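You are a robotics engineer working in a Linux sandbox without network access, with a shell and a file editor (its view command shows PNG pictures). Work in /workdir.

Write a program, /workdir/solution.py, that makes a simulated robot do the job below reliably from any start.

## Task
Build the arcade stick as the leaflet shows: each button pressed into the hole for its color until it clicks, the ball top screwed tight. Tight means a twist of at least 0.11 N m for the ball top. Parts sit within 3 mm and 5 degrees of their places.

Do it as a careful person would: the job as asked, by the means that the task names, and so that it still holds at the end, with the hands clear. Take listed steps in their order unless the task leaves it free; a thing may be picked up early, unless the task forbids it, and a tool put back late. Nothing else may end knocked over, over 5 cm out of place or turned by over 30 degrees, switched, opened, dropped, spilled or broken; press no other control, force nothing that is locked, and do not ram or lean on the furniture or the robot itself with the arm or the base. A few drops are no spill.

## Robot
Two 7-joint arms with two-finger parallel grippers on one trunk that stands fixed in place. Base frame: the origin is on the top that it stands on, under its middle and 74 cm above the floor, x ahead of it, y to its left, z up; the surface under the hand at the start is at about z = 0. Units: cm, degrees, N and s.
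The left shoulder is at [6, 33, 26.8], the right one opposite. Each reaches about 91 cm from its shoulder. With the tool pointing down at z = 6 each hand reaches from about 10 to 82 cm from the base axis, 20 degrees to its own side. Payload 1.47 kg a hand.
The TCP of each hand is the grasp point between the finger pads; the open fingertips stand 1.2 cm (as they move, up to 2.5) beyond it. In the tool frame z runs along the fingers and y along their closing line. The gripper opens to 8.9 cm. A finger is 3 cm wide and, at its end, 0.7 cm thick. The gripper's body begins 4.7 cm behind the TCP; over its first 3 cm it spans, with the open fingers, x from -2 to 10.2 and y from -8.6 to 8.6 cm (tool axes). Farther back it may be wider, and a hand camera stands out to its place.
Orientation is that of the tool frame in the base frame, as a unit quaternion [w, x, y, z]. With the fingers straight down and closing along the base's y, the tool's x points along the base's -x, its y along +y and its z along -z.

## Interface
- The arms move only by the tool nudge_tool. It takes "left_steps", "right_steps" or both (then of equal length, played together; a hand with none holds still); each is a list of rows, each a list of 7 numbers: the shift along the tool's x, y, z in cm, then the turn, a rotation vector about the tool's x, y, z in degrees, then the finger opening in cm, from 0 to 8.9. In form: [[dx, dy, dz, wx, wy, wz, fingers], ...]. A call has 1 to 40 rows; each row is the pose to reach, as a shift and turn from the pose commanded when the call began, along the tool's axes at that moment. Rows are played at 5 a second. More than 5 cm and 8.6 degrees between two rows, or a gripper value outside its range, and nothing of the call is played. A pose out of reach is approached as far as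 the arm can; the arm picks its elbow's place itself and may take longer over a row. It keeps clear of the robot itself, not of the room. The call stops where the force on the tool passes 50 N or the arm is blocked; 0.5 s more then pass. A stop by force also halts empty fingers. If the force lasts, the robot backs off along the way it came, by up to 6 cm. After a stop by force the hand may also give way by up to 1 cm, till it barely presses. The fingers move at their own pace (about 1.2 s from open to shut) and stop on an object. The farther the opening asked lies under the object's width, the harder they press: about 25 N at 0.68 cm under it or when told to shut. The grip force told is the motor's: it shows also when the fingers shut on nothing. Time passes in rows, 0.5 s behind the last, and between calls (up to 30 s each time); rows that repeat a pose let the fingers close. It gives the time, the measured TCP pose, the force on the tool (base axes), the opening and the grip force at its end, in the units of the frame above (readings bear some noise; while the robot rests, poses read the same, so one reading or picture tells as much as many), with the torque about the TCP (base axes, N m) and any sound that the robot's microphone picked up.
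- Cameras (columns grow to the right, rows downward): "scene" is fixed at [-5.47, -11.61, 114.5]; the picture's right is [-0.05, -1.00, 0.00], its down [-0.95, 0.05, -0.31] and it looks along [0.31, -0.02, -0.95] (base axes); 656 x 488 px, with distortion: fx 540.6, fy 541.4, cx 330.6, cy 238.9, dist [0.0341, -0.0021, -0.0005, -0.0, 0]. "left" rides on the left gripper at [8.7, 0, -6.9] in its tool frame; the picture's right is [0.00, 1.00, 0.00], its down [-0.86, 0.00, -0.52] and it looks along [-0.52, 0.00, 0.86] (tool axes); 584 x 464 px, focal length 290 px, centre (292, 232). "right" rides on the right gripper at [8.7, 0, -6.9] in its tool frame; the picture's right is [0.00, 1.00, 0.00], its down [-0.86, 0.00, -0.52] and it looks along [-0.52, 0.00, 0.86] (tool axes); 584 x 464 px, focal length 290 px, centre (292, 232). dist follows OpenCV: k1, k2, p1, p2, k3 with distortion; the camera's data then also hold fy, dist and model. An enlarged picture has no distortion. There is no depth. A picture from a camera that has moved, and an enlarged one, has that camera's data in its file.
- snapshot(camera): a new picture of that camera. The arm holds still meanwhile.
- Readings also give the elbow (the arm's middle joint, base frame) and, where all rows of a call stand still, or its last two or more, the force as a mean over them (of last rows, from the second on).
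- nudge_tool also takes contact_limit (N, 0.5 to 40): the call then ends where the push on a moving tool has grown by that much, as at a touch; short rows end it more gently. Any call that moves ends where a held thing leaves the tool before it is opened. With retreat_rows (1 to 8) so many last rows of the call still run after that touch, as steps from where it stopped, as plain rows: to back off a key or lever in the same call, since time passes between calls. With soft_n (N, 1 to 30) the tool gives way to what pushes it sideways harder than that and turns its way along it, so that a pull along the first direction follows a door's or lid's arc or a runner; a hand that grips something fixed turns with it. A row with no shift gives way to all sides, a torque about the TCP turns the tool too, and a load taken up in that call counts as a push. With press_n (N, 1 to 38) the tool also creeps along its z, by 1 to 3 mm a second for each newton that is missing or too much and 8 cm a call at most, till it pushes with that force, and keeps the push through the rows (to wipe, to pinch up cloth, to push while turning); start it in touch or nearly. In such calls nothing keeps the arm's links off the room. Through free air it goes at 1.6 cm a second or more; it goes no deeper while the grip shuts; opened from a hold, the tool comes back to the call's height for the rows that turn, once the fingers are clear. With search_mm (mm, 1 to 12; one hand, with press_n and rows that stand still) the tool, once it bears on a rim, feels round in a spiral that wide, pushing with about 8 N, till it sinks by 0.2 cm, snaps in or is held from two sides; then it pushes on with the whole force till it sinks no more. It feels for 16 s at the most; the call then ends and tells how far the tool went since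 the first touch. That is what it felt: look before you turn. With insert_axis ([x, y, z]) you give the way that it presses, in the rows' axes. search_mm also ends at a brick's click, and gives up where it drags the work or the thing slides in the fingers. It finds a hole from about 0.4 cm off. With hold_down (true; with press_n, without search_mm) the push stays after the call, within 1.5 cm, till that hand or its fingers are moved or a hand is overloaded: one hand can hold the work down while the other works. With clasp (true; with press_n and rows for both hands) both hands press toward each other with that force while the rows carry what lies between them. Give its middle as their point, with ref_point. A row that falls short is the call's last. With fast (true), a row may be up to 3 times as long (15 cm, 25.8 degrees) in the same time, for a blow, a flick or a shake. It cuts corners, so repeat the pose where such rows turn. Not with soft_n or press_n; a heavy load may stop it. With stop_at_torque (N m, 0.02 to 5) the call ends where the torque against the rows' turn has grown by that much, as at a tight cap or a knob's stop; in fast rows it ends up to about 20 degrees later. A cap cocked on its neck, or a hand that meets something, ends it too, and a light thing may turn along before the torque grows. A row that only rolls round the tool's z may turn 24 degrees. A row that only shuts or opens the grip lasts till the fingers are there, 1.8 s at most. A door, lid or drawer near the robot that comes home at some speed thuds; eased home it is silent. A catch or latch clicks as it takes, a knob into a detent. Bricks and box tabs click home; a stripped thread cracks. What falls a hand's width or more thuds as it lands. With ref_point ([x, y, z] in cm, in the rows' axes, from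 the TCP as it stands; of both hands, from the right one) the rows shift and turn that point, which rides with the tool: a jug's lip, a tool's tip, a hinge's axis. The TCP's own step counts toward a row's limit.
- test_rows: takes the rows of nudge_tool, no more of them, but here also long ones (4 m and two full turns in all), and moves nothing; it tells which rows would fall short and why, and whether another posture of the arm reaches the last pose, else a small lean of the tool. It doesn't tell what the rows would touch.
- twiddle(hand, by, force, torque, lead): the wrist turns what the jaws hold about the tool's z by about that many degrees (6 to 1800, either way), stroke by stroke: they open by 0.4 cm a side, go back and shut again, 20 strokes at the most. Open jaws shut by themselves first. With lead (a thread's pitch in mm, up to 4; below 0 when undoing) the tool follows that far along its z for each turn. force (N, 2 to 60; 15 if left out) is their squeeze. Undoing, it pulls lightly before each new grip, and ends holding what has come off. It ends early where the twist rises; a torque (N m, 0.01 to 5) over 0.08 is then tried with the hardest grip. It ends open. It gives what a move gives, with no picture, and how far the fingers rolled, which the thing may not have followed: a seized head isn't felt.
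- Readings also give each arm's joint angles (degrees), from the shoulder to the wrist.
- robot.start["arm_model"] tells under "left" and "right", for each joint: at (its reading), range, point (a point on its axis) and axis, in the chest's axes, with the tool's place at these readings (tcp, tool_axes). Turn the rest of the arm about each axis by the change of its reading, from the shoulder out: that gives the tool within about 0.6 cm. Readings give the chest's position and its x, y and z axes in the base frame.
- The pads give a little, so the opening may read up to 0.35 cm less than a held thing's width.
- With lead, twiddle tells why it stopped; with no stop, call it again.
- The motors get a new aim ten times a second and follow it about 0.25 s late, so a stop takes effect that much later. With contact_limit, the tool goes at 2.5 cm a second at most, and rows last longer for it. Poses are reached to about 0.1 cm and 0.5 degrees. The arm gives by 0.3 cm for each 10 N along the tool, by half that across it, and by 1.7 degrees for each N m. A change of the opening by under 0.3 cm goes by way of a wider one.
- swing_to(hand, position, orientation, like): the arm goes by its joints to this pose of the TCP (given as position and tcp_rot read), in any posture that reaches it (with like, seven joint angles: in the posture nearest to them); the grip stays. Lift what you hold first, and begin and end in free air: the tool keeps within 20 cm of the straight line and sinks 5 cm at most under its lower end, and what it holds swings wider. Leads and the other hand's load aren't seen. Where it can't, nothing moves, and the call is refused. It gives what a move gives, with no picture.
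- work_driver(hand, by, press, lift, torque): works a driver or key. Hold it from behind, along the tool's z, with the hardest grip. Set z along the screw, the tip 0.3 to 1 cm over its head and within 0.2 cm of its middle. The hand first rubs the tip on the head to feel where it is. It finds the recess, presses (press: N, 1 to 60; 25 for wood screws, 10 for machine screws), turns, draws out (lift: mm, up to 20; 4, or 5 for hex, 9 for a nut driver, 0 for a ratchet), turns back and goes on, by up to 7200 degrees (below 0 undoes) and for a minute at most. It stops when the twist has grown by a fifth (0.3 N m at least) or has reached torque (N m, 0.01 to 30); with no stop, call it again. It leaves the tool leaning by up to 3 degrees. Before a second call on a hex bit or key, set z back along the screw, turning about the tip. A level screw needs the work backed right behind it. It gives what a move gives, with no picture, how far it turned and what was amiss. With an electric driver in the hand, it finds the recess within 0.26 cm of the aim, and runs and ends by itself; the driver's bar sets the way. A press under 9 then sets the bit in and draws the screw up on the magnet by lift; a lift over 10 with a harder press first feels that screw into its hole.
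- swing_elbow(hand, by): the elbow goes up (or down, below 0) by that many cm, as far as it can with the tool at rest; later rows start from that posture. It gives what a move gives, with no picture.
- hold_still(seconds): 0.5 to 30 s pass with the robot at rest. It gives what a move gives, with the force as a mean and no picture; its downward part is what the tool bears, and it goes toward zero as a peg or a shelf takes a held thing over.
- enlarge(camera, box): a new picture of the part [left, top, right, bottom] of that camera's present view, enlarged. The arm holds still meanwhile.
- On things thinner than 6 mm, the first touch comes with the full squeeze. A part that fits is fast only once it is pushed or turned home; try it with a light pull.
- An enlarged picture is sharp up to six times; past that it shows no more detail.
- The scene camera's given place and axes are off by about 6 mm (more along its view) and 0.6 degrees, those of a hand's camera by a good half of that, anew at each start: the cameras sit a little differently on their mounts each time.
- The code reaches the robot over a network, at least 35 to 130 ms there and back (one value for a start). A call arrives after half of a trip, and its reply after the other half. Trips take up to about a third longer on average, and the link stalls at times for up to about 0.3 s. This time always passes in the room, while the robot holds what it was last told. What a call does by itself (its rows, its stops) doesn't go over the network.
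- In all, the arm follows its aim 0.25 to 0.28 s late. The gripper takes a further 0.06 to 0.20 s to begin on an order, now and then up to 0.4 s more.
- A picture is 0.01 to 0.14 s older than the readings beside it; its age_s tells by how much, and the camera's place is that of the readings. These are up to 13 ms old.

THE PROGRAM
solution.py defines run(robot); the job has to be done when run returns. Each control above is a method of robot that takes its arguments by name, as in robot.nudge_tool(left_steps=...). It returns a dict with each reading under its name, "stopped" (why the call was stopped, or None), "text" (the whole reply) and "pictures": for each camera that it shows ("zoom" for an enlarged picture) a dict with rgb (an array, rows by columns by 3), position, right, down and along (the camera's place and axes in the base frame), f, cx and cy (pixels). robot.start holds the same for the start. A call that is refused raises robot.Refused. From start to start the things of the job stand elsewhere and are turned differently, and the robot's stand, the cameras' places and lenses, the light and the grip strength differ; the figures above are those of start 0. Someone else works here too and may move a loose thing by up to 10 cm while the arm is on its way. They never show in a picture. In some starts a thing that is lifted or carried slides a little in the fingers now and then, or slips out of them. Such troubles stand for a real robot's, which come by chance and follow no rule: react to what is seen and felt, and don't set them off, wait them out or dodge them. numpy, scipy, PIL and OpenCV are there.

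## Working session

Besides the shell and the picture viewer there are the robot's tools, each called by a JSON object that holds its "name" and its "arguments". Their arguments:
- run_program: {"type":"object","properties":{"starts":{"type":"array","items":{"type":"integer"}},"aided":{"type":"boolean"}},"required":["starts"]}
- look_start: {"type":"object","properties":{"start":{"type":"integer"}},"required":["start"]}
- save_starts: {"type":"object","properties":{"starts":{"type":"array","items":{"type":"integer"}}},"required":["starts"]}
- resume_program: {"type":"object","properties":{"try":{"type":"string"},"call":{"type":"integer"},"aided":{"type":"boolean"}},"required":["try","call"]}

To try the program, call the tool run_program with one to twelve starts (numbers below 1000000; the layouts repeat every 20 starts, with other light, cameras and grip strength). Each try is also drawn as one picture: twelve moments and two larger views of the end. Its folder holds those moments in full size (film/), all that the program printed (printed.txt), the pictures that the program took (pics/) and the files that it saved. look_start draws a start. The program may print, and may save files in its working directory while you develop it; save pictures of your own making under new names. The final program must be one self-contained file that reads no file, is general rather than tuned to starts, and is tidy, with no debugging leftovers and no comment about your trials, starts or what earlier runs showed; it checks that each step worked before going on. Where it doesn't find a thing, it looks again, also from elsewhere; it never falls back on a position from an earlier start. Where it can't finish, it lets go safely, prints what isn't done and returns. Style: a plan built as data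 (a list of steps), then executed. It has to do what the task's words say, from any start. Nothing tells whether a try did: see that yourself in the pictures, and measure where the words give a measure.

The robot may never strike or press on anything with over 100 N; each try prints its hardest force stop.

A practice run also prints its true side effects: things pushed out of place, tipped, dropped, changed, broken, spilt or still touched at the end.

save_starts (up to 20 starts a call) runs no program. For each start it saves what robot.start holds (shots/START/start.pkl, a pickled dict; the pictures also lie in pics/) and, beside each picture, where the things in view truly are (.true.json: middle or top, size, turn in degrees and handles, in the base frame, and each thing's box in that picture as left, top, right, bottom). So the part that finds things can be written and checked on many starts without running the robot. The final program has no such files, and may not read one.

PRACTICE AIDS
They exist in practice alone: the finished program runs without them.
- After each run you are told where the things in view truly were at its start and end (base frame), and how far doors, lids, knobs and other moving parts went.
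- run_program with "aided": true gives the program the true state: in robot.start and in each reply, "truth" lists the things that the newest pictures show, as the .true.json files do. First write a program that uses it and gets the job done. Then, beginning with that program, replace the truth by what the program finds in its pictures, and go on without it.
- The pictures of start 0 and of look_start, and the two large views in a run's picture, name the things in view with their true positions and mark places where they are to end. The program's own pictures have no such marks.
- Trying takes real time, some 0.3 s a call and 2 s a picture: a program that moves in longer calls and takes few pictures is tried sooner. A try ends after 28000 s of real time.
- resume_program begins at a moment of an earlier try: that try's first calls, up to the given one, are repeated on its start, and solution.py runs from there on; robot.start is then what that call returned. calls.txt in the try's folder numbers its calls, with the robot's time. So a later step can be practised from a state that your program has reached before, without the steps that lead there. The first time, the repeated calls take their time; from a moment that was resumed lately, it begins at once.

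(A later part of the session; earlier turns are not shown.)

```bash
cd /workdir && cat src/j_job.py
```

```text
# ---------------------------------------------------------------- the job

# Camera place, yaw and lean for the left hand; the right hand takes their mirror images.
SURVEYS = [[((27, 14, 52), 180, 8), ((30, 46, 52), 90, 15), ((36, 27, 52), 0, 12), ((22, 4, 52), -60, 10)],
           [((22, 30, 50), 170, 0), ((42, 50, 50), 40, 10), ((48, 14, 50), -20, 10), ((18, 2, 48), -130, 5)]]
SEEN = 0.66             # the share of an outline that must lie on edges
SQUEEZE = 0.8           # how far under a part's width the fingers are told to go
BALL_TORQUE = 0.16      # N m
THREAD_PITCH = 1.0      # mm
THREAD_LENGTH = 0.6
ATTEMPTS = 12


@dataclass(eq=False)
class Step:
    """One part to be fitted: where its foot enters, how deep it is led, and where its middle ends, on the case."""
    text: str
    kind: Kind
    colour: str
    entry: np.ndarray
    depths: tuple
    seat: np.ndarray
    finish: Callable
    hole: int = None
    needs: "Step" = None

    def takes(self, part):
        return (part.kind, part.colour) == (self.kind, self.colour)


class Job(Planner):
    """Sees the parts and fits them."""

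    def __init__(self, robot):
        super().__init__(robot)
        self.rounds = 0
        self.target = None      # the case as the hand that brings a part last saw it

    # ---- getting to know the table

    def survey(self, poses):
        views = []
        for hand in self.hands:
            self.park(hand.other)
            for place, yaw, lean in poses if hand.load is None else ():
                if self.travel(hand, self.posture(hand, place - tool_axes(yaw, lean) @ CAMERA_AT, yaw, lean)):
                    views.append(hand.look())
        return views

    def case_views(self, hands):
        """Close views of the case from three sides."""
        middle = self.room.case.out(UP * (PANEL + 3))
        return [self.take(self.sights(middle, hands, slant=20, side=side, distances=(15, 20))).hand.look()
                for side in (-120, 0, 120)]

    def get_ready(self):
        """Finds the kit, checks the cameras against the case, and gives the leaflet's colour for each hole."""
        for hand in self.hands:
            hand.slide(np.r_[hand.position[:2], 42], step=4)
        for poses in SURVEYS * 2:
            views = self.survey(poses)
            for hand in self.hands:
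                balance(hand.camera, [view.renewed() for view in views if view.camera is hand.camera])
            case, agreeing = calibrate(views, find_case([view.renewed() for view in views])[0])
            views = [view.renewed() for view in views]
            leaflet, share = find_leaflet(views)
            readings = [tuple(reading) for view in views for reading in [read_leaflet(view, leaflet)] if reading]
            if len(agreeing) > 2 and share > 0.55 and readings:
                break
        else:
            raise Trouble("the case or the leaflet is not to be seen")
        self.room.case, self.room.leaflet = case, leaflet
        self.room.furnish(views)
        self.room.notice(views)
        for hand in self.hands[::-1]:
            views += self.case_views({hand: 0})
        self.room.case, agreeing = calibrate(views, case)
        note("ready", self.room.case.origin, len(agreeing), *[hand.camera.mount for hand in self.hands])
        return statistics.mode(readings)

    def look_round(self):
        """Looks the whole table over again, from other places than the last time."""
        self.rounds += 1
        views, known = self.survey(SURVEYS[self.rounds % len(SURVEYS)]), list(self.room.parts)
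        case, share = find_case(views, bearing(self.room.case.axes[:, 0]) + np.arange(-44, 45, 2), self.filled())
        if share > 0.55:
            self.room.case = case
        leaflet, score = find_leaflet(views, [self.room.leaflet])
        if score > 0.55:
            self.room.leaflet = leaflet
        self.room.furnish(views)
        self.room.notice(views)
        self.room.notice(self.case_views({hand: 0 for hand in self.hands if hand.load is None}))
        for part in self.room.parts:
            part.stray |= part not in known
        note("  round", case.origin, round(share, 2), round(score, 2), [(p.colour, p.frame.origin, p.trust) for p in self.room.parts if p not in known])

    def look(self, hand):
        view = hand.look()
        self.room.check(view)
        return view

    def filled(self):
        return [step.hole for step in self.room.fitted]

    def case_in(self, view):
        """The case as this view shows it."""
        buttons = [part for step, part in self.room.fitted.items() if step.hole is not None]
        bare = rigid(case_outline(self.filled()))

        def outline(view, frame):
            points, tangents = joined([bare(view, frame)] + [b.kind.outline(view, frame.carry(b.frame)) for b in buttons])
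            above = frame.into(points)[:, 2] > PANEL - 0.1
            return points[above], tangents[above]

        case, share = fit_frame([view], outline, self.room.case, (0.5, 0.5, 0.05, 1e-3, 1e-3, 1), (8, 5, 3, 2.5, 2.5))
        note("  case", case.origin - self.room.case.origin, round(share, 2))
        if share < 0.5:
            raise Moved("the case is not where it was")
        if np.linalg.norm((case.origin - self.room.case.origin)[:2]) > 0.3:
            self.room.case = Frame(case.origin * [1, 1, 0], case.axes)
        return case

    # ---- finding a part

    def examine(self, part, hands):
        """Takes a close look at a spot, from a new side after each doubt; tells whether a part is there."""
        hand = self.take(self.sights(part.frame.origin, hands, side=130 * part.doubts or None)).hand
        view = self.look(hand)
        part.kind, part.trust = None, min(part.trust, 0.5)
        self.room.notice([view])
        if part not in self.room.parts:
            note("  gone", part.colour, part.frame.origin)
            return False
        close = hand.look_closer(view, part.frame.origin, 3.2)
        kind, frame, share = recognise(close, KINDS[part.colour], part.frame.origin)
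        colour = colour_of(shade_of(close, kind, frame), kind) if share > SEEN else None
        note("  examine", part.colour, part.frame.origin, kind and kind.name, colour, round(share, 2), frame=frame, view=close)
        if colour is None or any(np.linalg.norm(frame.origin - done.frame.origin) < 1 for done in self.room.fitted_parts()):
            part.doubts += 1
            return False
        part.kind, part.frame, part.colour, part.trust = kind, settled(kind, frame), colour, 3.0
        self.room.parts = [other for other in self.room.parts
                           if other is part or np.linalg.norm(other.frame.origin - frame.origin) > kind.width / 2]
        return True

    def find_bore(self, ball, hands):
        """Looks round the ball top from low down. It stands upright if its bore shows from no side."""
        for slant, side in [(70, side) for side in (0, 90, 180, 270)] + [(10, None)]:
            hand = self.take(self.sights(ball.frame.origin, hands, slant=slant, side=side)).hand
            close = hand.look_closer(self.look(hand), ball.frame.origin, 3.0)
            frame, share = fit_part(close, BALL, ball.frame.origin, [unit(close.position - ball.frame.origin)], 0.6)
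            axis, contrast = bore_of(close, frame.origin)
            note("  bore", round(angle(close.position - frame.origin, UP)), round(bearing(close.position - frame.origin)), round(share, 2), axis, round(contrast, 2), frame=frame, view=close)
            if share > SEEN and contrast > 0.27:
                ball.frame = Frame(ball.frame.origin, upright_to(axis))
                return

    def find(self, step, hands):
        """A loose part for this step, just seen from close by."""
        def unlikeliness(part):
            misfit = 0 if part.kind else abs(part.width - max(step.kind.width - 0.1, 1.7)) + 0.3
            on_case, stray = part.frame.origin[2] > PANEL, part.stray and part.trust >= 2
            return misfit + 3 - part.trust + 2 * part.doubts + on_case - 2 * stray

        for round_ in range(3):
            if round_:
                self.look_round()
            tried = []
            while len(tried) < 8:
                likely = [part for part in self.room.parts if part.colour == step.colour
                          and part.kind in (None, step.kind) and tried.count(part) < 2 and part.doubts < 6]
                part = min(likely, key=unlikeliness, default=None)
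                if part is None:
                    break
                tried.append(part)
                try:
                    if self.examine(part, hands) and step.takes(part):
                        return part
                except Unreachable:
                    part.doubts += 1
        raise Missing("none is to be found within reach")

    def look_again(self, hand, part):
        """How far the part is from where it was seen, as the hand above it sees it."""
        view, middle = self.look(hand), part.frame.origin
        rim = circle(middle, unit(view.position - middle), 1.0, 8)[0]
        if view.shows(rim).mean() < 0.6 or self.room.hides(view.position, rim).mean() > 0.4:
            return np.zeros(3)
        close = hand.look_closer(view, middle, 3.0)
        frame, share = fit_part(close, part.kind, middle, [part.frame.axes[:, 2]], 0.6, (1, 1, 1, 5, 5, 5))
        note("  again", frame.origin - middle, round(share, 2), frame=frame, view=close)
        if share < SEEN - 0.1 or np.linalg.norm(frame.origin - middle) > 0.7:
            self.room.notice([view])
            raise Trouble("it has moved")
        return frame.origin - middle

    # ---- picking up and putting down

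    def reach_for(self, part, hands):
        """Goes to where a grip on the part begins; if there is none, on a neighbour that is in the way."""
        def apart(other):
            return np.linalg.norm(other.frame.origin - part.frame.origin)

        neighbours = sorted((other for other in self.room.parts if other is not part and apart(other) < 9), key=apart)
        neighbours = (other for other in neighbours[:2] if self.examine(other, hands))
        for each in (candidate for other in itertools.chain([None], neighbours) for candidate in (part, other) if candidate):
            with contextlib.suppress(Unreachable):
                return each, self.take(self.choices(grasp_options(each), hands, but=each), patience=25)
        part.doubts += 1
        raise Unreachable("no hand can get at it")

    def pick(self, part, hands):
        part, option = self.reach_for(part, hands)
        hand, kind = option.hand, part.kind
        self.shunned.append(option)
        shift = self.look_again(hand, part)
        goal = option.position + shift
        hand.settle(goal + option.back, option.axes)
        hand.slide(goal, step=0.45, contact_limit=5)
        note("  pick", hand.side, round(option.cost, 1), "lean", round(lean_to_stand(option.axes, UP)), hand.pose[0] - goal, hand.q)
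        if np.linalg.norm(hand.position - goal) > 0.3:
            hand.slide(goal + option.back)
            raise Trouble("the fingers met something on their way to it")
        if hand.position[2] - fingertip(kind.width) > part.frame.origin[2] + kind.grip - 0.15 and angle(hand.axes[:, 2], -UP) < 2:
            hand.slide(goal - 0.6 * UP, step=0.1, contact_limit=2)
            hand.slide(hand.position + UP * (fingertip(kind.width) - fingertip(hand.gap)))
        hand.fingers(kind.width - SQUEEZE)
        note("  grip", hand.gap, hand.pose[0] - goal)
        held = Frame(*hand.pose).hold(Frame(part.frame.origin + shift, part.frame.axes))
        held.origin[1] = 0
        if kind.reversible and held.axes[2, 2] > 0:
            held = Frame(held.origin, held.axes * [1, -1, -1])
        if hand.grips(kind):
            hand.load, hand.gripped = replace(part, frame=held), held
            if not hand.slide(goal + option.back, step=0.6, contact_limit=8):
                self.room.parts.remove(part)
                self.shunned.pop()
                return hand
        hand.load = None
        hand.fingers(option.gap)
        hand.slide(goal + option.back)
        raise Trouble("the fingers could not lift it")

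    def load_in(self, hand, view):
        """Measures how the part sits in the fingers: as gripped but for a slide up or down, unless it clearly shows otherwise."""
        load, tool = hand.load, Frame(*hand.pose)
        middle, axis = tool.out(hand.gripped.origin), tool.axes @ hand.gripped.axes[:, 2]
        close = hand.look_closer(view, middle, 3.0).renewed(blind=np.zeros((0, 4)))
        middles = middle + np.arange(-1.0, 0.55, 0.1)[:, None] * UP
        axes = [turn(tool.axes[:, 1] * pitch) @ axis for pitch in ([0] if load.kind.sphere else range(-60, 61, 4))]
        slid = fit_part(close, load.kind, middles, [axis], 0.1, (0.1, 0.1, 0.1, 1, 1.5, 1), tool.axes)
        turned = fit_part(close, load.kind, middles[::5], axes, 1.2, (1, 0.3, 1, 2, 10, 2), tool.axes)
        frame, share = turned if turned[1] > slid[1] + 0.06 else slid
        note("  load", tool.hold(frame).origin - hand.gripped.origin, round(lean_to_stand(tool.axes, frame.axes[:, 2]), 1),
             round(slid[1], 2), round(turned[1], 2), hand.gap, frame=frame, view=close)
        if share > SEEN - 0.15:
            load.frame = tool.hold(frame)

    def pose_for(self, hand, foot, tilt=0.0):
        """The tool's pose, near the present one, that holds the part's lowest point at the foot."""
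        load = hand.load
        axis = load.frame.axes[:, 2]
        if load.kind.reversible and (hand.axes @ axis)[2] < 0:
            axis = -axis
        axes = righted(hand.axes, axis, tilt)
        return foot + UP * load.kind.lowest(axes @ axis) - axes @ load.frame.origin, axes

    def let_go(self, hand):
        """Opens the fingers a little and draws them up; the part is a loose one again."""
        part, hand.load = replace(hand.held(), doubts=0, stray=True), None
        self.room.parts.append(part)
        hand.fingers(part.kind.width + 0.9)
        hand.slide(hand.position + 4 * UP, step=1.0)

    def put_down(self, hand):
        """Stands the held part on a free place near the case, as upright as the hand can."""
        kind = hand.load.kind
        topples = 12 if kind in (COVER, BALL) else 22
        tilts = [(tilt / 8 + 20 * (tilt > topples), tilt) for tilt in (0, 6, 12, 22, 45, 70, 95, 130)]
        options = place_options(hand.load, self.room.resting_places(self.room.case.origin), tilts, kind.width + 0.9, 3.0)
        option = self.take(self.choices(options, {hand: 0}))
        foot = option.position + option.axes @ hand.load.frame.origin
        foot[2], tilt = self.room.floor(foot), angle(option.axes @ hand.load.frame.axes[:, 2], UP)
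        view = hand.look()
        self.load_in(hand, view)
        self.room.notice([view])
        position, axes = self.pose_for(hand, foot, min(tilt, 180 - tilt) if kind.reversible else tilt)
        if np.linalg.norm(rotvec(axes @ option.axes.T)) > 8:
            raise Trouble("it has turned in the fingers")
        if any(np.linalg.norm(part.frame.origin - foot) < 4 for part in self.room.parts):
            raise Trouble("the place to put it down is taken")
        hand.settle(position + 1.5 * UP, axes)
        for limit in (2.5, 6):
            hand.slide(position - 0.3 * UP, step=0.12, contact_limit=limit)
            note("  down", foot, round(tilt), "lean", round(lean_to_stand(axes, UP)), hand.pose[0] - position, hand.force, hand.side, hand.q)
            if hand.pose[0][2] < position[2] + 0.3:
                break
        if hand.pose[0][2] > position[2] + 1.1:
            self.shunned.append(option)
            hand.slide(position + option.back)
            raise Trouble("something is in the way of putting it down")
        self.let_go(hand)

    # ---- fitting

    def fitting_options(self, step, load):
        case, rise = self.room.case, 4.2 if step.hole is not None else 2.5
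        options = []
        for rank, depth in enumerate(step.depths):
            feet = [(rank, case.out(step.entry) - depth * UP)]
            options += place_options(load, feet, [(0, 0)], load.kind.width + 0.9, rise + depth)
        for option in options:
            option.cost += np.linalg.norm(case.into(option.position + option.axes @ CAMERA_AT)[:2] - (0, -3)) / 8
        return options

    def handicaps(self, step):
        """For each hand, the cost of having to hand the part over."""
        load = Part(step.colour, Frame(UP * (fingertip(step.kind.width) - step.kind.bites[0] + step.kind.grip),
                                       tool_axes(0)), step.kind.width, step.kind)
        options = self.fitting_options(step, load)
        best = {hand: next(self.choices(options, {hand: 0}), None) for hand in self.hands}
        return {hand: min(option.cost / 3, 6) if option else 8 for hand, option in best.items()}

    def line_up(self, hand, step, planned, offset):
        """Brings the held part by sight to just over its place; gives the tool's position when its foot enters."""
        for _ in range(4):
            view = self.look(hand)
            self.target = self.case_in(view)
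            self.load_in(hand, view)
            position, axes = self.pose_for(hand, self.target.out(step.entry + offset))
            if np.linalg.norm(rotvec(axes @ planned.axes.T)) > 10 or np.linalg.norm(position - planned.origin) > 0.7:
                raise Trouble("it has shifted in the fingers")
            hover = position + (1.0 if step.hole is not None else 0.6) * UP
            lined_up = np.linalg.norm(hover - hand.pose[0]) < 0.3 and np.linalg.norm(rotvec(axes @ hand.axes.T)) < 3
            hand.settle(hover, axes)
            if lined_up:
                break
        return position

    def lead_in(self, hand, step, option):
        """Lowers the held part into its hole or over the shaft; if it catches, again a little to each side."""
        depth = step.entry[2] + step.kind.foot - (option.position + option.axes @ hand.load.frame.origin)[2]
        for attempt, offset in enumerate([0 * UP, 0 * UP, *circle(0, UP, 0.12, 4)[0]]):
            position = self.line_up(hand, step, Frame(option.position + depth * UP, option.axes), offset)
            hover = hand.position
            stopped = hand.slide(position - depth * UP, step=0.12, contact_limit=4)
            reached = position[2] - hand.pose[0][2]
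            note("  lead", round(depth, 2), round(reached, 2), bool(stopped), hand.pose[0] - position, hand.q)
            if reached > (depth - 0.25 if attempt < 3 else min(depth - 0.25, 0.55)):
                return
            hand.slide(hover)
        self.shunned.append(option)
        raise Trouble("it does not go in")

    def rise_of(self, step, hand):
        """How far above its seat the part is seen to sit; None if it is not seen straight on its place."""
        seat = self.room.case.out(step.seat)
        for side in (None, 60, 240):
            hand = self.take(self.sights(seat + UP, {hand: 0, hand.other: 3}, radius=0.3, slant=45, side=side)).hand
            view = hand.look()
            seat = self.case_in(view).out(step.seat)
            close = hand.look_closer(view, seat + UP, 3.5)
            frame, share = max((fit_frame([close], self.showing(step.kind), Frame(seat + rise * UP, np.eye(3)),
                                          (0.04, 0.04, 1, 1, 1, 1e-3), np.array([0.12, 0.08, 0.08]) * close.scale(seat))
                                for rise in np.arange(0, 4, 0.1)), key=lambda fit: fit[1])
            note("  seat", frame.origin - seat, round(share, 2), frame=frame, view=close)
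            if share > SEEN - 0.1 and colour_of(shade_of(close, step.kind, frame), step.kind) == step.colour:
                return frame.origin[2] - seat[2]
        return None

    @staticmethod
    def showing(kind):
        """The outline of a part, without what is sunk in the case."""
        def outline(view, frame):
            points, tangents = kind.outline(view, frame)
            return points[points[:, 2] > PANEL - 0.05], tangents[points[:, 2] > PANEL - 0.05]
        return outline

    def come_over(self, hand, position, gap, rise):
        """Brings a hand, this one if it can, fingers down to a little above a position on the case."""
        options = [Option(angle(heading(yaw), hand.axes[:, 0]) / 30, position, tool_axes(yaw), gap, rise * UP) for yaw in YAWS]
        return self.take(self.choices(options, {hand: 0, hand.other: 3}, but=self.room.part_at(position))).hand

    def press_home(self, hand, step):
        """Presses a button that stands in its hole till it clicks."""
        seated = self.target.out(step.seat) + UP * (step.kind.profile[-1][0] + fingertip(0))
        hand = self.come_over(hand, seated, 0.0, 2.4)
        for push, limit in ((0.4, 20), (0.8, 35)):
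            hand.slide(seated - push * UP, step=0.25, contact_limit=limit)
            proud = hand.pose[0][2] - seated[2]
            note("  press", round(proud, 2), hand.force[2], [each.clicked for each in self.hands])
            hand.slide(seated + 2.4 * UP)
            if proud > 0.7:
                raise Trouble("it sits askew on its hole")
            if abs(proud) < 0.2 and any(each.clicked for each in self.hands):
                return
        rise = self.rise_of(step, hand)
        if rise is None or rise > 0.1:
            raise Trouble("it did not click home")

    def see_down(self, hand, step):
        """Checks that a part has slid down the shaft."""
        rise = self.rise_of(step, hand)
        if rise is None or rise > 0.2:
            raise Trouble("it did not slide down the shaft")

    def screw_on(self, hand, step):
        """Turns the ball top that stands on the shaft till it is tight; one that jams on its way is undone a turn."""
        rise, tight = THREAD_LENGTH, False
        for _ in range(3):
            grip = self.target.out(step.seat) + UP * (rise + fingertip(BALL.width) - BALL.bites[0])
            hand = self.come_over(hand, grip, BALL.width + 1.2, 3.5)
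            if hand.slide(grip, step=0.3, contact_limit=4):
                hand.slide(grip + 3.5 * UP)
                continue
            if tight:
                hand.twiddle(-360, -THREAD_PITCH)
            stopped = next(filter(None, (hand.twiddle(1080, THREAD_PITCH, torque=BALL_TORQUE) for _ in range(4))), "")
            hand.slide(grip + 3.5 * UP)
            rise, tight = self.rise_of(step, hand), "torque asked" in stopped
            if rise is None:
                break
            if tight and rise < 0.2:
                return
        raise Trouble("it did not come down tight")

    def fit(self, step):
        """One attempt at a step; tells whether it is done or the part was only put down for a better grip."""
        hand = next((hand for hand in self.hands if hand.load), None)
        if hand is None:
            hands = self.handicaps(step)
            part = self.find(step, hands)
            if part.kind is BALL:
                self.find_bore(part, hands)
            hand = self.pick(part, hands)
        ready = step.takes(hand.load) and angle(hand.load.frame.axes[:, 2], -UP) < STRAIGHT
        try:
            option = self.take(self.choices(self.fitting_options(step, hand.load) if ready else [], {hand: 0}))
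        except Unreachable:
            self.put_down(hand)
            return False
        for each in self.hands:
            each.clicked = False
        try:
            self.lead_in(hand, step, option)
            self.let_go(hand)
        except Slipped:
            hand.slide(option.position + option.back)
            if self.rise_of(step, hand) is None:
                raise
        try:
            step.finish(self, hand, step)
        except Moved:
            self.look_round()
            self.target = self.room.case
            step.finish(self, hand, step)
        self.room.fit(step, Part(step.colour, Frame(step.seat, np.eye(3)), step.kind.width, step.kind))
        return True

    def carry_out(self, step):
        self.shunned.clear()
        for part in filter(step.takes, self.room.parts):
            part.doubts = 0
        reason, changed = "it could not be brought into a grip that fits it", False
        for _ in range(ATTEMPTS):
            try:
                if changed:
                    self.look_round()
                changed = False
                if self.fit(step):
                    return
            except Missing:
                raise
            except Trouble as trouble:
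                note("  !", trouble)
                reason, changed = str(trouble), isinstance(trouble, (Moved, Slipped))
        raise Trouble(reason)

    def empty_hands(self):
        for hand, _ in itertools.product(self.hands, range(4)):
            if hand.load:
                with contextlib.suppress(Trouble):
                    self.put_down(hand)

    def execute(self, plan):
        """Carries the steps out; one that fails gets a second turn after its like. Gives the reasons for those left undone."""
        undone = {}
        for _, stage in itertools.groupby(plan, key=lambda step: step.finish is Job.press_home or step):
            for step in list(stage) * 2:
                if step.needs in undone:
                    undone[step] = "the part under it is not on"
                elif step not in self.room.fitted:
                    note(step.text)
                    try:
                        self.carry_out(step)
                        undone.pop(step, None)
                    except Trouble as trouble:
                        undone[step] = str(trouble)
                        self.empty_hands()
        return undone


def settled(kind, frame):
    """A frame that is nearly upright, made quite so."""
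    axis = frame.axes[:, 2]
    upright = angle(axis, UP) < 7 or (kind.reversible and angle(axis, -UP) < 7)
    return Frame(frame.origin, np.eye(3)) if upright else frame


def make_plan(colours):
    """The leaflet's steps: the buttons row by row, then washer, cover and ball top."""
    tip = np.r_[SHAFT[:2], SHAFT_TOP]
    buttons = [Step(f"{colour} {hole_kind(hole).name} in hole {hole + 1}", hole_kind(hole), colour, HOLES[hole],
                    (0.9, 0.7), HOLES[hole] - 0.6 * UP, Job.press_home, hole) for hole, colour in enumerate(colours)]
    washer = Step("dust washer on the shaft", WASHER, "white", tip, (2.8, 1.5), SHAFT + 0.1 * UP, Job.see_down)
    cover = Step("shaft cover on the shaft", COVER, "red", tip, (3.0, 2.0), SHAFT + 1.5 * UP, Job.see_down, needs=washer)
    ball = Step("ball top screwed tight", BALL, "red", tip, (0.4,), SHAFT + 4.38 * UP, Job.screw_on, needs=cover)
    return [*buttons, washer, cover, ball]


def run(robot):
    job = Job(robot)
    try:
        plan = make_plan(job.get_ready())
    except Trouble as trouble:
        print(f"Nothing is done: {trouble}")
        return
    for step, reason in job.execute(plan).items():
        print(f"Not done: {step.text}: {reason}")
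    for hand in job.hands:
        with contextlib.suppress(Trouble):
            job.park(hand)
```

```bash
cd /workdir && cat src/h_room.py src/e_edges.py
```

```text
# ---------------------------------------------------------------- what stands on the table

PEGS = np.array([(0, -6.5, 1.6), (6.5, -6.5, 1.6), (6.5, 0, 1.6)])


def solid(frame, faces):
    """A convex body from faces (normal, point) of a frame."""
    normals, points = (np.array(part, float) for part in zip(*faces))
    normals = unit(normals) @ frame.axes.T
    return normals, (normals * frame.out(points)).sum(1)


def slab(frame, half, top):
    return solid(frame, [(UP, top * UP)] + [(s * e, s * e * np.r_[half, 0]) for s in (-1, 1) for e in np.eye(3)[:2]])


class Room:
    """The things on the table, as far as they are known."""

    def __init__(self, bases):
        self.bases, self.case, self.leaflet = bases, None, None
        self.boards, self.parts, self.fitted = [], [], {}
        self.bare = np.zeros(GRID.shape[:2])

    def solids(self):
        if self.case is None:
            return [slab(Frame(np.array([60.0, 0, 0]), np.eye(3)), (35, 80), 28)]
        ridge, rear = on_page(0, PAGE_HEIGHT), np.array([LEAFLET_DEPTH, 0, 0])
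        easel = [((-PAGE_UP[2], 0, PAGE_UP[0]), ridge), ((ridge[2], 0, rear[0] - ridge[0]), ridge), (UP, ridge),
                 ((-1, 0, 0), (0, 0, 0)), ((0, 1, 0), (0, PAGE_HALF, 0)), ((0, -1, 0), (0, -PAGE_HALF, 0))]
        return [slab(self.case, CASE_HALF, PANEL), solid(self.leaflet, easel),
                *(slab(board, (10, 10), BOARD) for board in self.boards)]

    def fitted_parts(self):
        return [replace(part, frame=self.case.carry(part.frame)) for part in self.fitted.values()]

    def part_at(self, point):
        """The loose part that is known to be straight under or over a point, if any."""
        return next((part for part in self.parts[::-1] if part.kind and np.linalg.norm((part.frame.origin - point)[:2]) < 1), None)

    def fit(self, step, part):
        """Takes note of a part that is now fast on the case, in whose frame it is given."""
        self.fitted[step] = part
        place = self.case.out(part.frame.origin)
        self.parts = [loose for loose in self.parts
                      if np.linalg.norm((loose.frame.origin - place)[:2]) > (1 if loose.kind else 3)]

    def drums(self, but=None):
        """Cylinders as (middle, axis, radius, half height)."""
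        drums = [(np.r_[base[:2], 0], UP, 6.3, 1.5) for base in self.bases[:2]]
        if self.case is not None:
            drums.append((self.case.out(SHAFT), UP, 0.45, SHAFT_TOP - PANEL))
            drums += [(peg, UP, 0.6, 0.7) for board in self.boards if self.case.into(board.origin)[1] > 0
                      for peg in board.out(PEGS)]
        loose = [part for part in self.parts if part is not but and (part.kind or part.frame.origin[2] < PANEL)]
        return drums + [drum for part in loose + self.fitted_parts() for drum in part.drums()]

    def distance(self, points, but=None):
        """From each point to the nearest hard thing."""
        flat = points.reshape(-1, 3)
        least = np.min([flat[:, 2]] + [(flat @ normals.T - offsets).max(1) for normals, offsets in self.solids()], 0)
        low = np.flatnonzero(flat[:, 2] < 18)
        for middle, axis, radius, half in self.drums(but):
            offset = flat[low] - middle
            along = offset @ axis
            aside = np.sqrt(np.maximum(np.einsum("ij,ij->i", offset, offset) - along ** 2, 0)) - radius
            along = np.abs(along) - half
            gap = np.hypot(np.maximum(aside, 0), np.maximum(along, 0)) + np.minimum(np.maximum(aside, along), 0)
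            least[low] = np.minimum(least[low], gap)
        return least.reshape(points.shape[:-1])

    def clearance(self, balls, but=None):
        return (self.distance(balls[..., :3], but) - balls[..., 3]).min(-1)

    def bare_around(self, points):
        """How far the bare wood reaches round each point."""
        cells = np.clip(np.rint((points[..., :2] - GRID[0, 0]) / CELL), 0, np.array(self.bare.shape) - 1).astype(int)
        return self.bare[cells[..., 0], cells[..., 1]]

    def floor(self, point):
        levels = [(self.case, CASE_HALF, PANEL)] + [(board, 10, BOARD) for board in self.boards]
        return max([0.0] + [top for frame, half, top in levels if (np.abs(frame.into(point)[:2]) < half).all()])

    def resting_places(self, near):
        """Level, bare places with their costs, the best ones near a point."""
        others = np.array([drum[0][:2] for drum in self.drums()])
        places = []
        for x, y in GRID[::8, ::8].reshape(-1, 2):
            point = np.array([x, y, 0.0])
            space = min(self.bare_around(point), np.linalg.norm(others - point[:2], axis=1).min() - 1.5)
            from_robot = min(np.linalg.norm((point - base)[:2]) for base in self.bases)
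            if space > 3.5 and from_robot > 18 and len({self.floor(p) for p in circle(point, UP, 3.2, 8)[0]}) == 1:
                cost = np.linalg.norm(point - near) / 20 + max(7 - space, 0) / 2 + max(25 - from_robot, 0) / 4
                places.append((cost, point + UP * self.floor(point)))
        best = []
        for cost, point in sorted(places, key=lambda place: place[0]):
            if len(best) < 16 and all(np.linalg.norm(point - other) > 6 for _, other in best):
                best.append((cost, point))
        return best

    def hides(self, eye, points):
        """Which points lie behind the case or the leaflet."""
        steps = np.linspace(0.01, 1, 60)[:, None] ** 2
        ways = points[..., None, :] + steps * (np.asarray(eye) - points)[..., None, :]
        return np.any([((ways @ normals.T - offsets).max(-1) < 0).any(-1) for normals, offsets in self.solids()[:2]], 0)

    def check(self, view):
        """Makes sure that the case and the leaflet stand where they did, as far as the view shows them."""
        for name, frame, (points, tangents) in (("case", self.case, CASE_RIM), ("leaflet", self.leaflet, PAGE_RIM)):
            seen = view.shows(frame.out(points), 12) & ~self.hides(view.position, frame.out(points) + 0.3 * UP)
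            rim = rigid((points[seen], tangents[seen]))
            if seen.sum() > 40 and fit_frame([view], rim, frame, (0.3, 0.3, 0.1, 0.2, 0.2, 0.5), (6, 3, 2))[1] < 0.45:
                raise Moved(f"the {name} is not where it was")

    def furnish(self, views):
        """Finds the boards and the bare wood; what the views do not show is taken to be as it was."""
        places = outline_places(views, BOARD_OUTLINE, 0.02, bearing(self.case.axes[:, 0]) + np.arange(-45, 45), 12)
        places += [(board, 1.0) for board in self.boards]
        seen = from_above(views, 0, lambda view: np.ones_like(view.logs[..., 0]))[..., 0] > 0
        wood = np.where(seen, from_above(views, 0, lambda view: view.share("wood"))[..., 0] > 0.3, self.bare > 0)
        wood |= ndimage.binary_closing(wood, iterations=int(2 / CELL))
        self.bare, self.boards = ndimage.distance_transform_edt(np.pad(wood[1:-1, 1:-1], 1)) * CELL, []
        for frame, score in places:
            spots = frame.out(rectangle(8, 8, 0, 2)[0])
            taken = any(np.linalg.norm(frame.origin - board.origin) < 19 for board in self.boards)
            if score > 0.3 and len(self.boards) < 2 and not taken and (self.bare_around(spots) > 0).mean() > 0.7 \
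                    and (np.abs(self.case.into(spots)[:, :2]) > CASE_HALF).any(1).all():
                self.boards.append(frame)

    def spots(self, view):
        """The patches of colour in a view that may be loose parts."""
        found = []
        for colour in KINDS:
            mask = cv2.morphologyEx(view.share(colour).astype(np.uint8) * view.open_view, cv2.MORPH_CLOSE, np.ones((3, 3)))
            contours = cv2.findContours(mask, cv2.RETR_LIST, cv2.CHAIN_APPROX_NONE)[0]
            found += [self.spot(view, colour, cv2.convexHull(contour)) for contour in contours
                      if cv2.contourArea(contour, True) < -6]
        return [part for part in found if part]

    def spot(self, view, colour, hull):
        pixel = np.array(cv2.minAreaRect(hull)[0])
        middle = next(point for level in (PANEL, BOARD, 0.0) for point in [view.on_level(pixel, level + 1.4)]
                      if self.floor(point) >= level)
        rim = view.ray(hull[:, 0]) * np.linalg.norm(middle - view.position) @ np.column_stack(across(view.ray(pixel)))
        short, long = np.sort(cv2.minAreaRect(rim.astype(np.float32))[1]) + 1 / view.scale(middle)
        known = [(base, 7.5 if colour == "white" else 5.0) for base in self.bases]
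        known += [(part.frame.origin, 1.8) for part in self.fitted_parts()]
        if short < 0.9 or not 1.2 < long < min(5.2, 3 * short) or self.hides(view.position, middle) \
                or any(np.linalg.norm((middle - point)[:2]) < radius for point, radius in known):
            return None
        within = cv2.fillConvexPoly(np.zeros_like(view.colours), hull, 1)
        filled = (view.colours[within > 0] == COLOURS.index(colour)).mean()
        around = view.colours[cv2.dilate(within, None, iterations=int(0.5 * view.scale(middle))) > 0]
        leading = COLOURS[np.bincount(around, minlength=len(COLOURS))[:len(HUES) + (colour == "white")].argmax()]
        on_table = (self.bare_around(circle(middle, UP, 3.0, 12)[0]) > 0).mean() > 0.3
        if filled > (0.7 if colour == "white" else 0.4) and leading == colour and (on_table or middle[2] > PANEL):
            return Part(colour, Frame(middle, np.eye(3)), float(np.sqrt(short * long)), trust=0.0)
        return None

    def notice(self, views):
        """Adds the parts that these views show, and forgets those in whose place they show bare wood."""
        for spot in (spot for view in views for spot in self.spots(view)):
            part = next((part for part in self.parts if part.colour == spot.colour
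                         and np.linalg.norm(part.frame.origin - spot.frame.origin) < 2.2), spot)
            if part is spot:
                self.parts.append(part)
            part.trust += 1
            if part.kind is None:
                part.frame.origin = part.frame.origin + (spot.frame.origin - part.frame.origin) / max(part.trust, 1)
                part.width += (spot.width - part.width) / max(part.trust, 1)
        for view, part in itertools.product(views, self.parts):
            middle = part.frame.origin
            if view.shows(middle, 8) and not self.hides(view.position, middle):
                around = view.project(circle(middle, unit(view.position - middle), 0.5, 12)[0])
                if (view.pick(view.colours, around) == COLOURS.index("wood")).all():
                    part.trust -= 1.5
        self.parts = [part for part in self.parts if part.trust > 0]
        for part in self.parts:
            part.trust = min(part.trust, 3.0)


# ---------------------------------------------------------------- fitting outlines to pictures

CELL = 0.3
GRID = np.stack(np.meshgrid(np.arange(-6, 78, CELL), np.arange(-84, 84, CELL), indexing="ij"), -1)


@dataclass
class Frame:
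    """The place and turn of a thing."""
    origin: np.ndarray
    axes: np.ndarray

    def out(self, points):
        return np.asarray(points) @ self.axes.T + self.origin

    def into(self, points):
        return (np.asarray(points) - self.origin) @ self.axes

    def carry(self, inner):
        return Frame(self.out(inner.origin), self.axes @ inner.axes)

    def hold(self, outer):
        return Frame(self.into(outer.origin), self.axes.T @ outer.axes)

    def moved(self, step):
        return Frame(self.origin + step[:3], turn(step[3:]) @ self.axes)

    def step_to(self, other):
        return np.r_[other.origin - self.origin, rotvec(other.axes @ self.axes.T)]


def polyline(corners, spacing):
    """Points along straight lines, and their tangents."""
    points, tangents = [], []
    for a, b in zip(np.array(corners, float), np.array(corners[1:], float)):
        count = max(int(np.linalg.norm(b - a) / spacing), 1)
        points.append(a + (b - a) * (np.arange(count)[:, None] + 0.5) / count)
        tangents.append(np.tile(unit(b - a), (count, 1)))
    return np.vstack(points), np.vstack(tangents)


def rectangle(half_x, half_y, z, spacing):
    return polyline([(a * half_x, b * half_y, z) for a, b in ((1, 1), (-1, 1), (-1, -1), (1, -1), (1, 1))], spacing)


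def joined(outlines):
    return tuple(np.vstack(part) for part in zip(*outlines))


def edge_field(logs, faint):
    """Edges as vectors of doubled direction, about 1 long where they are much stronger than faint."""
    gx, gy = (cv2.Sobel(logs, cv2.CV_32F, *order) / 8 for order in ((1, 0), (0, 1)))
    doubled = np.stack([(gx * gx - gy * gy).sum(-1), 2 * (gx * gy).sum(-1)], -1)
    return doubled / (np.linalg.norm(doubled, axis=-1, keepdims=True) + faint ** 2)


def doubled(normals):
    return np.stack([normals[..., 0] ** 2 - normals[..., 1] ** 2, 2 * normals[..., 0] * normals[..., 1]], -1)


def from_above(views, z, image_of, then=lambda flat: flat):
    """The mean of the views' images, laid on GRID at the height z."""
    total, count = 0.0, 0.0
    points = np.dstack([GRID, np.full(GRID.shape[:2], z)])
    for view in views:
        flat = then(cv2.remap(image_of(view), view.project(points).astype(np.float32), None, cv2.INTER_LINEAR))
        seen = view.shows(points, 3)[..., None]
        total, count = total + flat.reshape(*GRID.shape[:2], -1) * seen, count + seen
    return (total / (count + 0.3)).astype(np.float32)


def best_places(layers, stencil, yaws, count):
    """Where a stencil fits maps of GRID best. stencil(axes) gives points and their weights on each layer."""
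    best, best_yaw = np.full(GRID.shape[:2], -np.inf), np.zeros(GRID.shape[:2])
    for yaw in yaws:
        points, weights = stencil(turn(UP * yaw))
        cells = np.rint(points[:, :2] / CELL).astype(int)
        half = np.abs(cells).max()
        kernel = np.zeros((2 * half + 1, 2 * half + 1, layers.shape[2]), np.float32)
        np.add.at(kernel, tuple((cells + half).T), weights / len(points))
        score = sum(cv2.filter2D(layers[..., k], -1, kernel[..., k], borderType=cv2.BORDER_CONSTANT)
                    for k in range(layers.shape[2]))
        best_yaw[score > best] = yaw
        best = np.maximum(best, score)
    peaks = np.argwhere(best == ndimage.maximum_filter(best, int(8 / CELL)))
    peaks = sorted(map(tuple, peaks), key=lambda cell: -best[cell])[:count]
    return [(Frame(np.r_[GRID[cell], 0], turn(UP * best_yaw[cell])), best[cell]) for cell in peaks]


def outline_places(views, outline, faint, yaws, count):
    """Where a level outline fits the edges in the views best."""
    points, tangents = outline
    layers = from_above(views, points[0, 2], lambda view: view.logs, lambda flat: edge_field(flat, faint))
    return best_places(cv2.GaussianBlur(layers, (0, 0), 0.7),
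                       lambda axes: (points @ axes.T, doubled(tangents @ axes.T * [1, -1, 0])), yaws, count)


def edge_normals(view, points, tangents):
    pixels = view.project(points)
    return pixels, unit((view.project(points + 0.01 * tangents) - pixels)[:, ::-1] * [1, -1])


def best_shifts(view, outline_of, frames, roam):
    """Each frame, shifted across the view by up to roam (cm) to where its outline meets most edges, with its score."""
    scale = view.scale(frames[0].origin)
    shrink = min(18 / scale, 1.0)
    small = cv2.resize(view.logs, None, fx=shrink, fy=shrink, interpolation=cv2.INTER_AREA)
    pad = int(roam * scale * shrink) + 1
    edges = np.pad(cv2.GaussianBlur(edge_field(small, 0.05), (0, 0), 1.0), ((pad, pad), (pad, pad), (0, 0)))
    windows = np.lib.stride_tricks.sliding_window_view(edges, (2 * pad + 1, 2 * pad + 1), (0, 1))
    found = []
    for frame in frames:
        pixels, normals = edge_normals(view, *outline_of(view, frame))
        inside = view.inside(pixels, 2 / shrink)
        columns, rows = np.rint((pixels[inside] + 0.5) * shrink - 0.5).astype(int).T
        score = np.tensordot(doubled(normals[inside]).astype(np.float32), windows[rows, columns], 2)
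        row, column = np.unravel_index(score.argmax(), score.shape)
        shift = view.axes[:, :2] @ [column - pad, row - pad] / (shrink * scale)
        found.append((score.max() / (len(pixels) + 20), frame.moved(np.r_[shift, 0, 0, 0])))
    return sorted(found, key=lambda item: -item[0])


def edges_near(view, points, tangents, reach):
    """Seeks an edge within reach (pixels) of each point. Gives the points, their pixels per cm towards it,
    the edge's offset in pixels (nan if there is none)."""
    seen = view.shows(points, reach + 3)
    points, tangents = points[seen], tangents[seen]
    pixels, normals = edge_normals(view, points, tangents)
    steps = np.arange(-reach - 1.5, reach + 1.6, 0.5)
    probes = (pixels[:, None] + steps[:, None] * normals[:, None]).astype(np.float32)
    if not len(points):
        return points, points, np.zeros(0)
    sideways = (normals[:, None, ::-1] * [1, -1]).astype(np.float32)
    profile = sum(cv2.remap(view.light, probes + k * sideways, None, cv2.INTER_CUBIC) for k in (-1, 0, 1)) / 3
    slope = 2 * ndimage.gaussian_filter1d(profile, 1.5, axis=1, order=1, mode="nearest")
    strength = np.linalg.norm(slope / (profile.mean(1, keepdims=True) + 0.01), axis=-1)[:, 2:-2]
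    before, middle, after, steps = strength[:, :-2], strength[:, 1:-1], strength[:, 2:], steps[3:-3]
    peaks = np.sqrt(middle) * ((middle >= before) & (middle > after) & (middle > 0.04))
    best = np.arange(len(points)), (peaks * np.exp(-0.5 * (steps / (0.8 * reach)) ** 2)).argmax(1)
    fine = 0.25 * (before - after)[best] / np.minimum((before - 2 * middle + after)[best], -1e-9)
    gain = np.stack([((view.project(points + 0.01 * e) - pixels) * normals).sum(1) for e in np.eye(3)], 1) / 0.01
    return points, gain, np.where(peaks[best] > 0, steps[best[1]] + fine, np.nan)


def motion_rows(points, gain, pivot):
    """How the offsets of edges change with a shift, and a turn about the pivot."""
    return np.c_[gain, np.radians(np.cross(points - pivot, gain))]


def robust_step(rows, offsets, noise, slack, away):
    """The step that best explains the offsets, drawn back by `away` as firmly as the slack asks."""
    rows, offsets = rows[np.isfinite(offsets)], offsets[np.isfinite(offsets)]
    step, firm = np.zeros(rows.shape[1]), 1 / np.asarray(slack, float) ** 2
    for widen in (4, 3, 2, 1.5, 1, 1):
        weight = 1 / ((widen * noise) ** 2 + (offsets - rows @ step) ** 2) / 9
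        step = np.linalg.solve(rows.T * weight @ rows + np.diag(firm), rows.T * weight @ offsets - firm * away)
    return step


def fit_frame(views, outline_of, frame, slack, reaches, along=np.eye(3)):
    """Moves a frame till outline_of(view, frame) lies on edges; gives it and the share of points that do.
    The slack tells how far it may shift along, and turn about, each of the axes `along`."""
    prior, basis = frame, np.kron(np.eye(2), along)
    for reach in reaches:
        points, gain, offsets = (np.concatenate(part) for part in
                                 zip(*[edges_near(view, *outline_of(view, frame), reach) for view in views]))
        rows = motion_rows(points, gain, frame.origin) @ basis
        step = robust_step(rows, offsets, 0.15 * reach, slack, prior.step_to(frame) @ basis)
        frame = frame.moved(basis @ step)
    return frame, np.sum(np.abs(offsets - rows @ step) < 0.35 * reach) / max(len(offsets), 40)


def rigid(outline):
    return lambda view, frame: (frame.out(outline[0]), outline[1] @ frame.axes.T)
```

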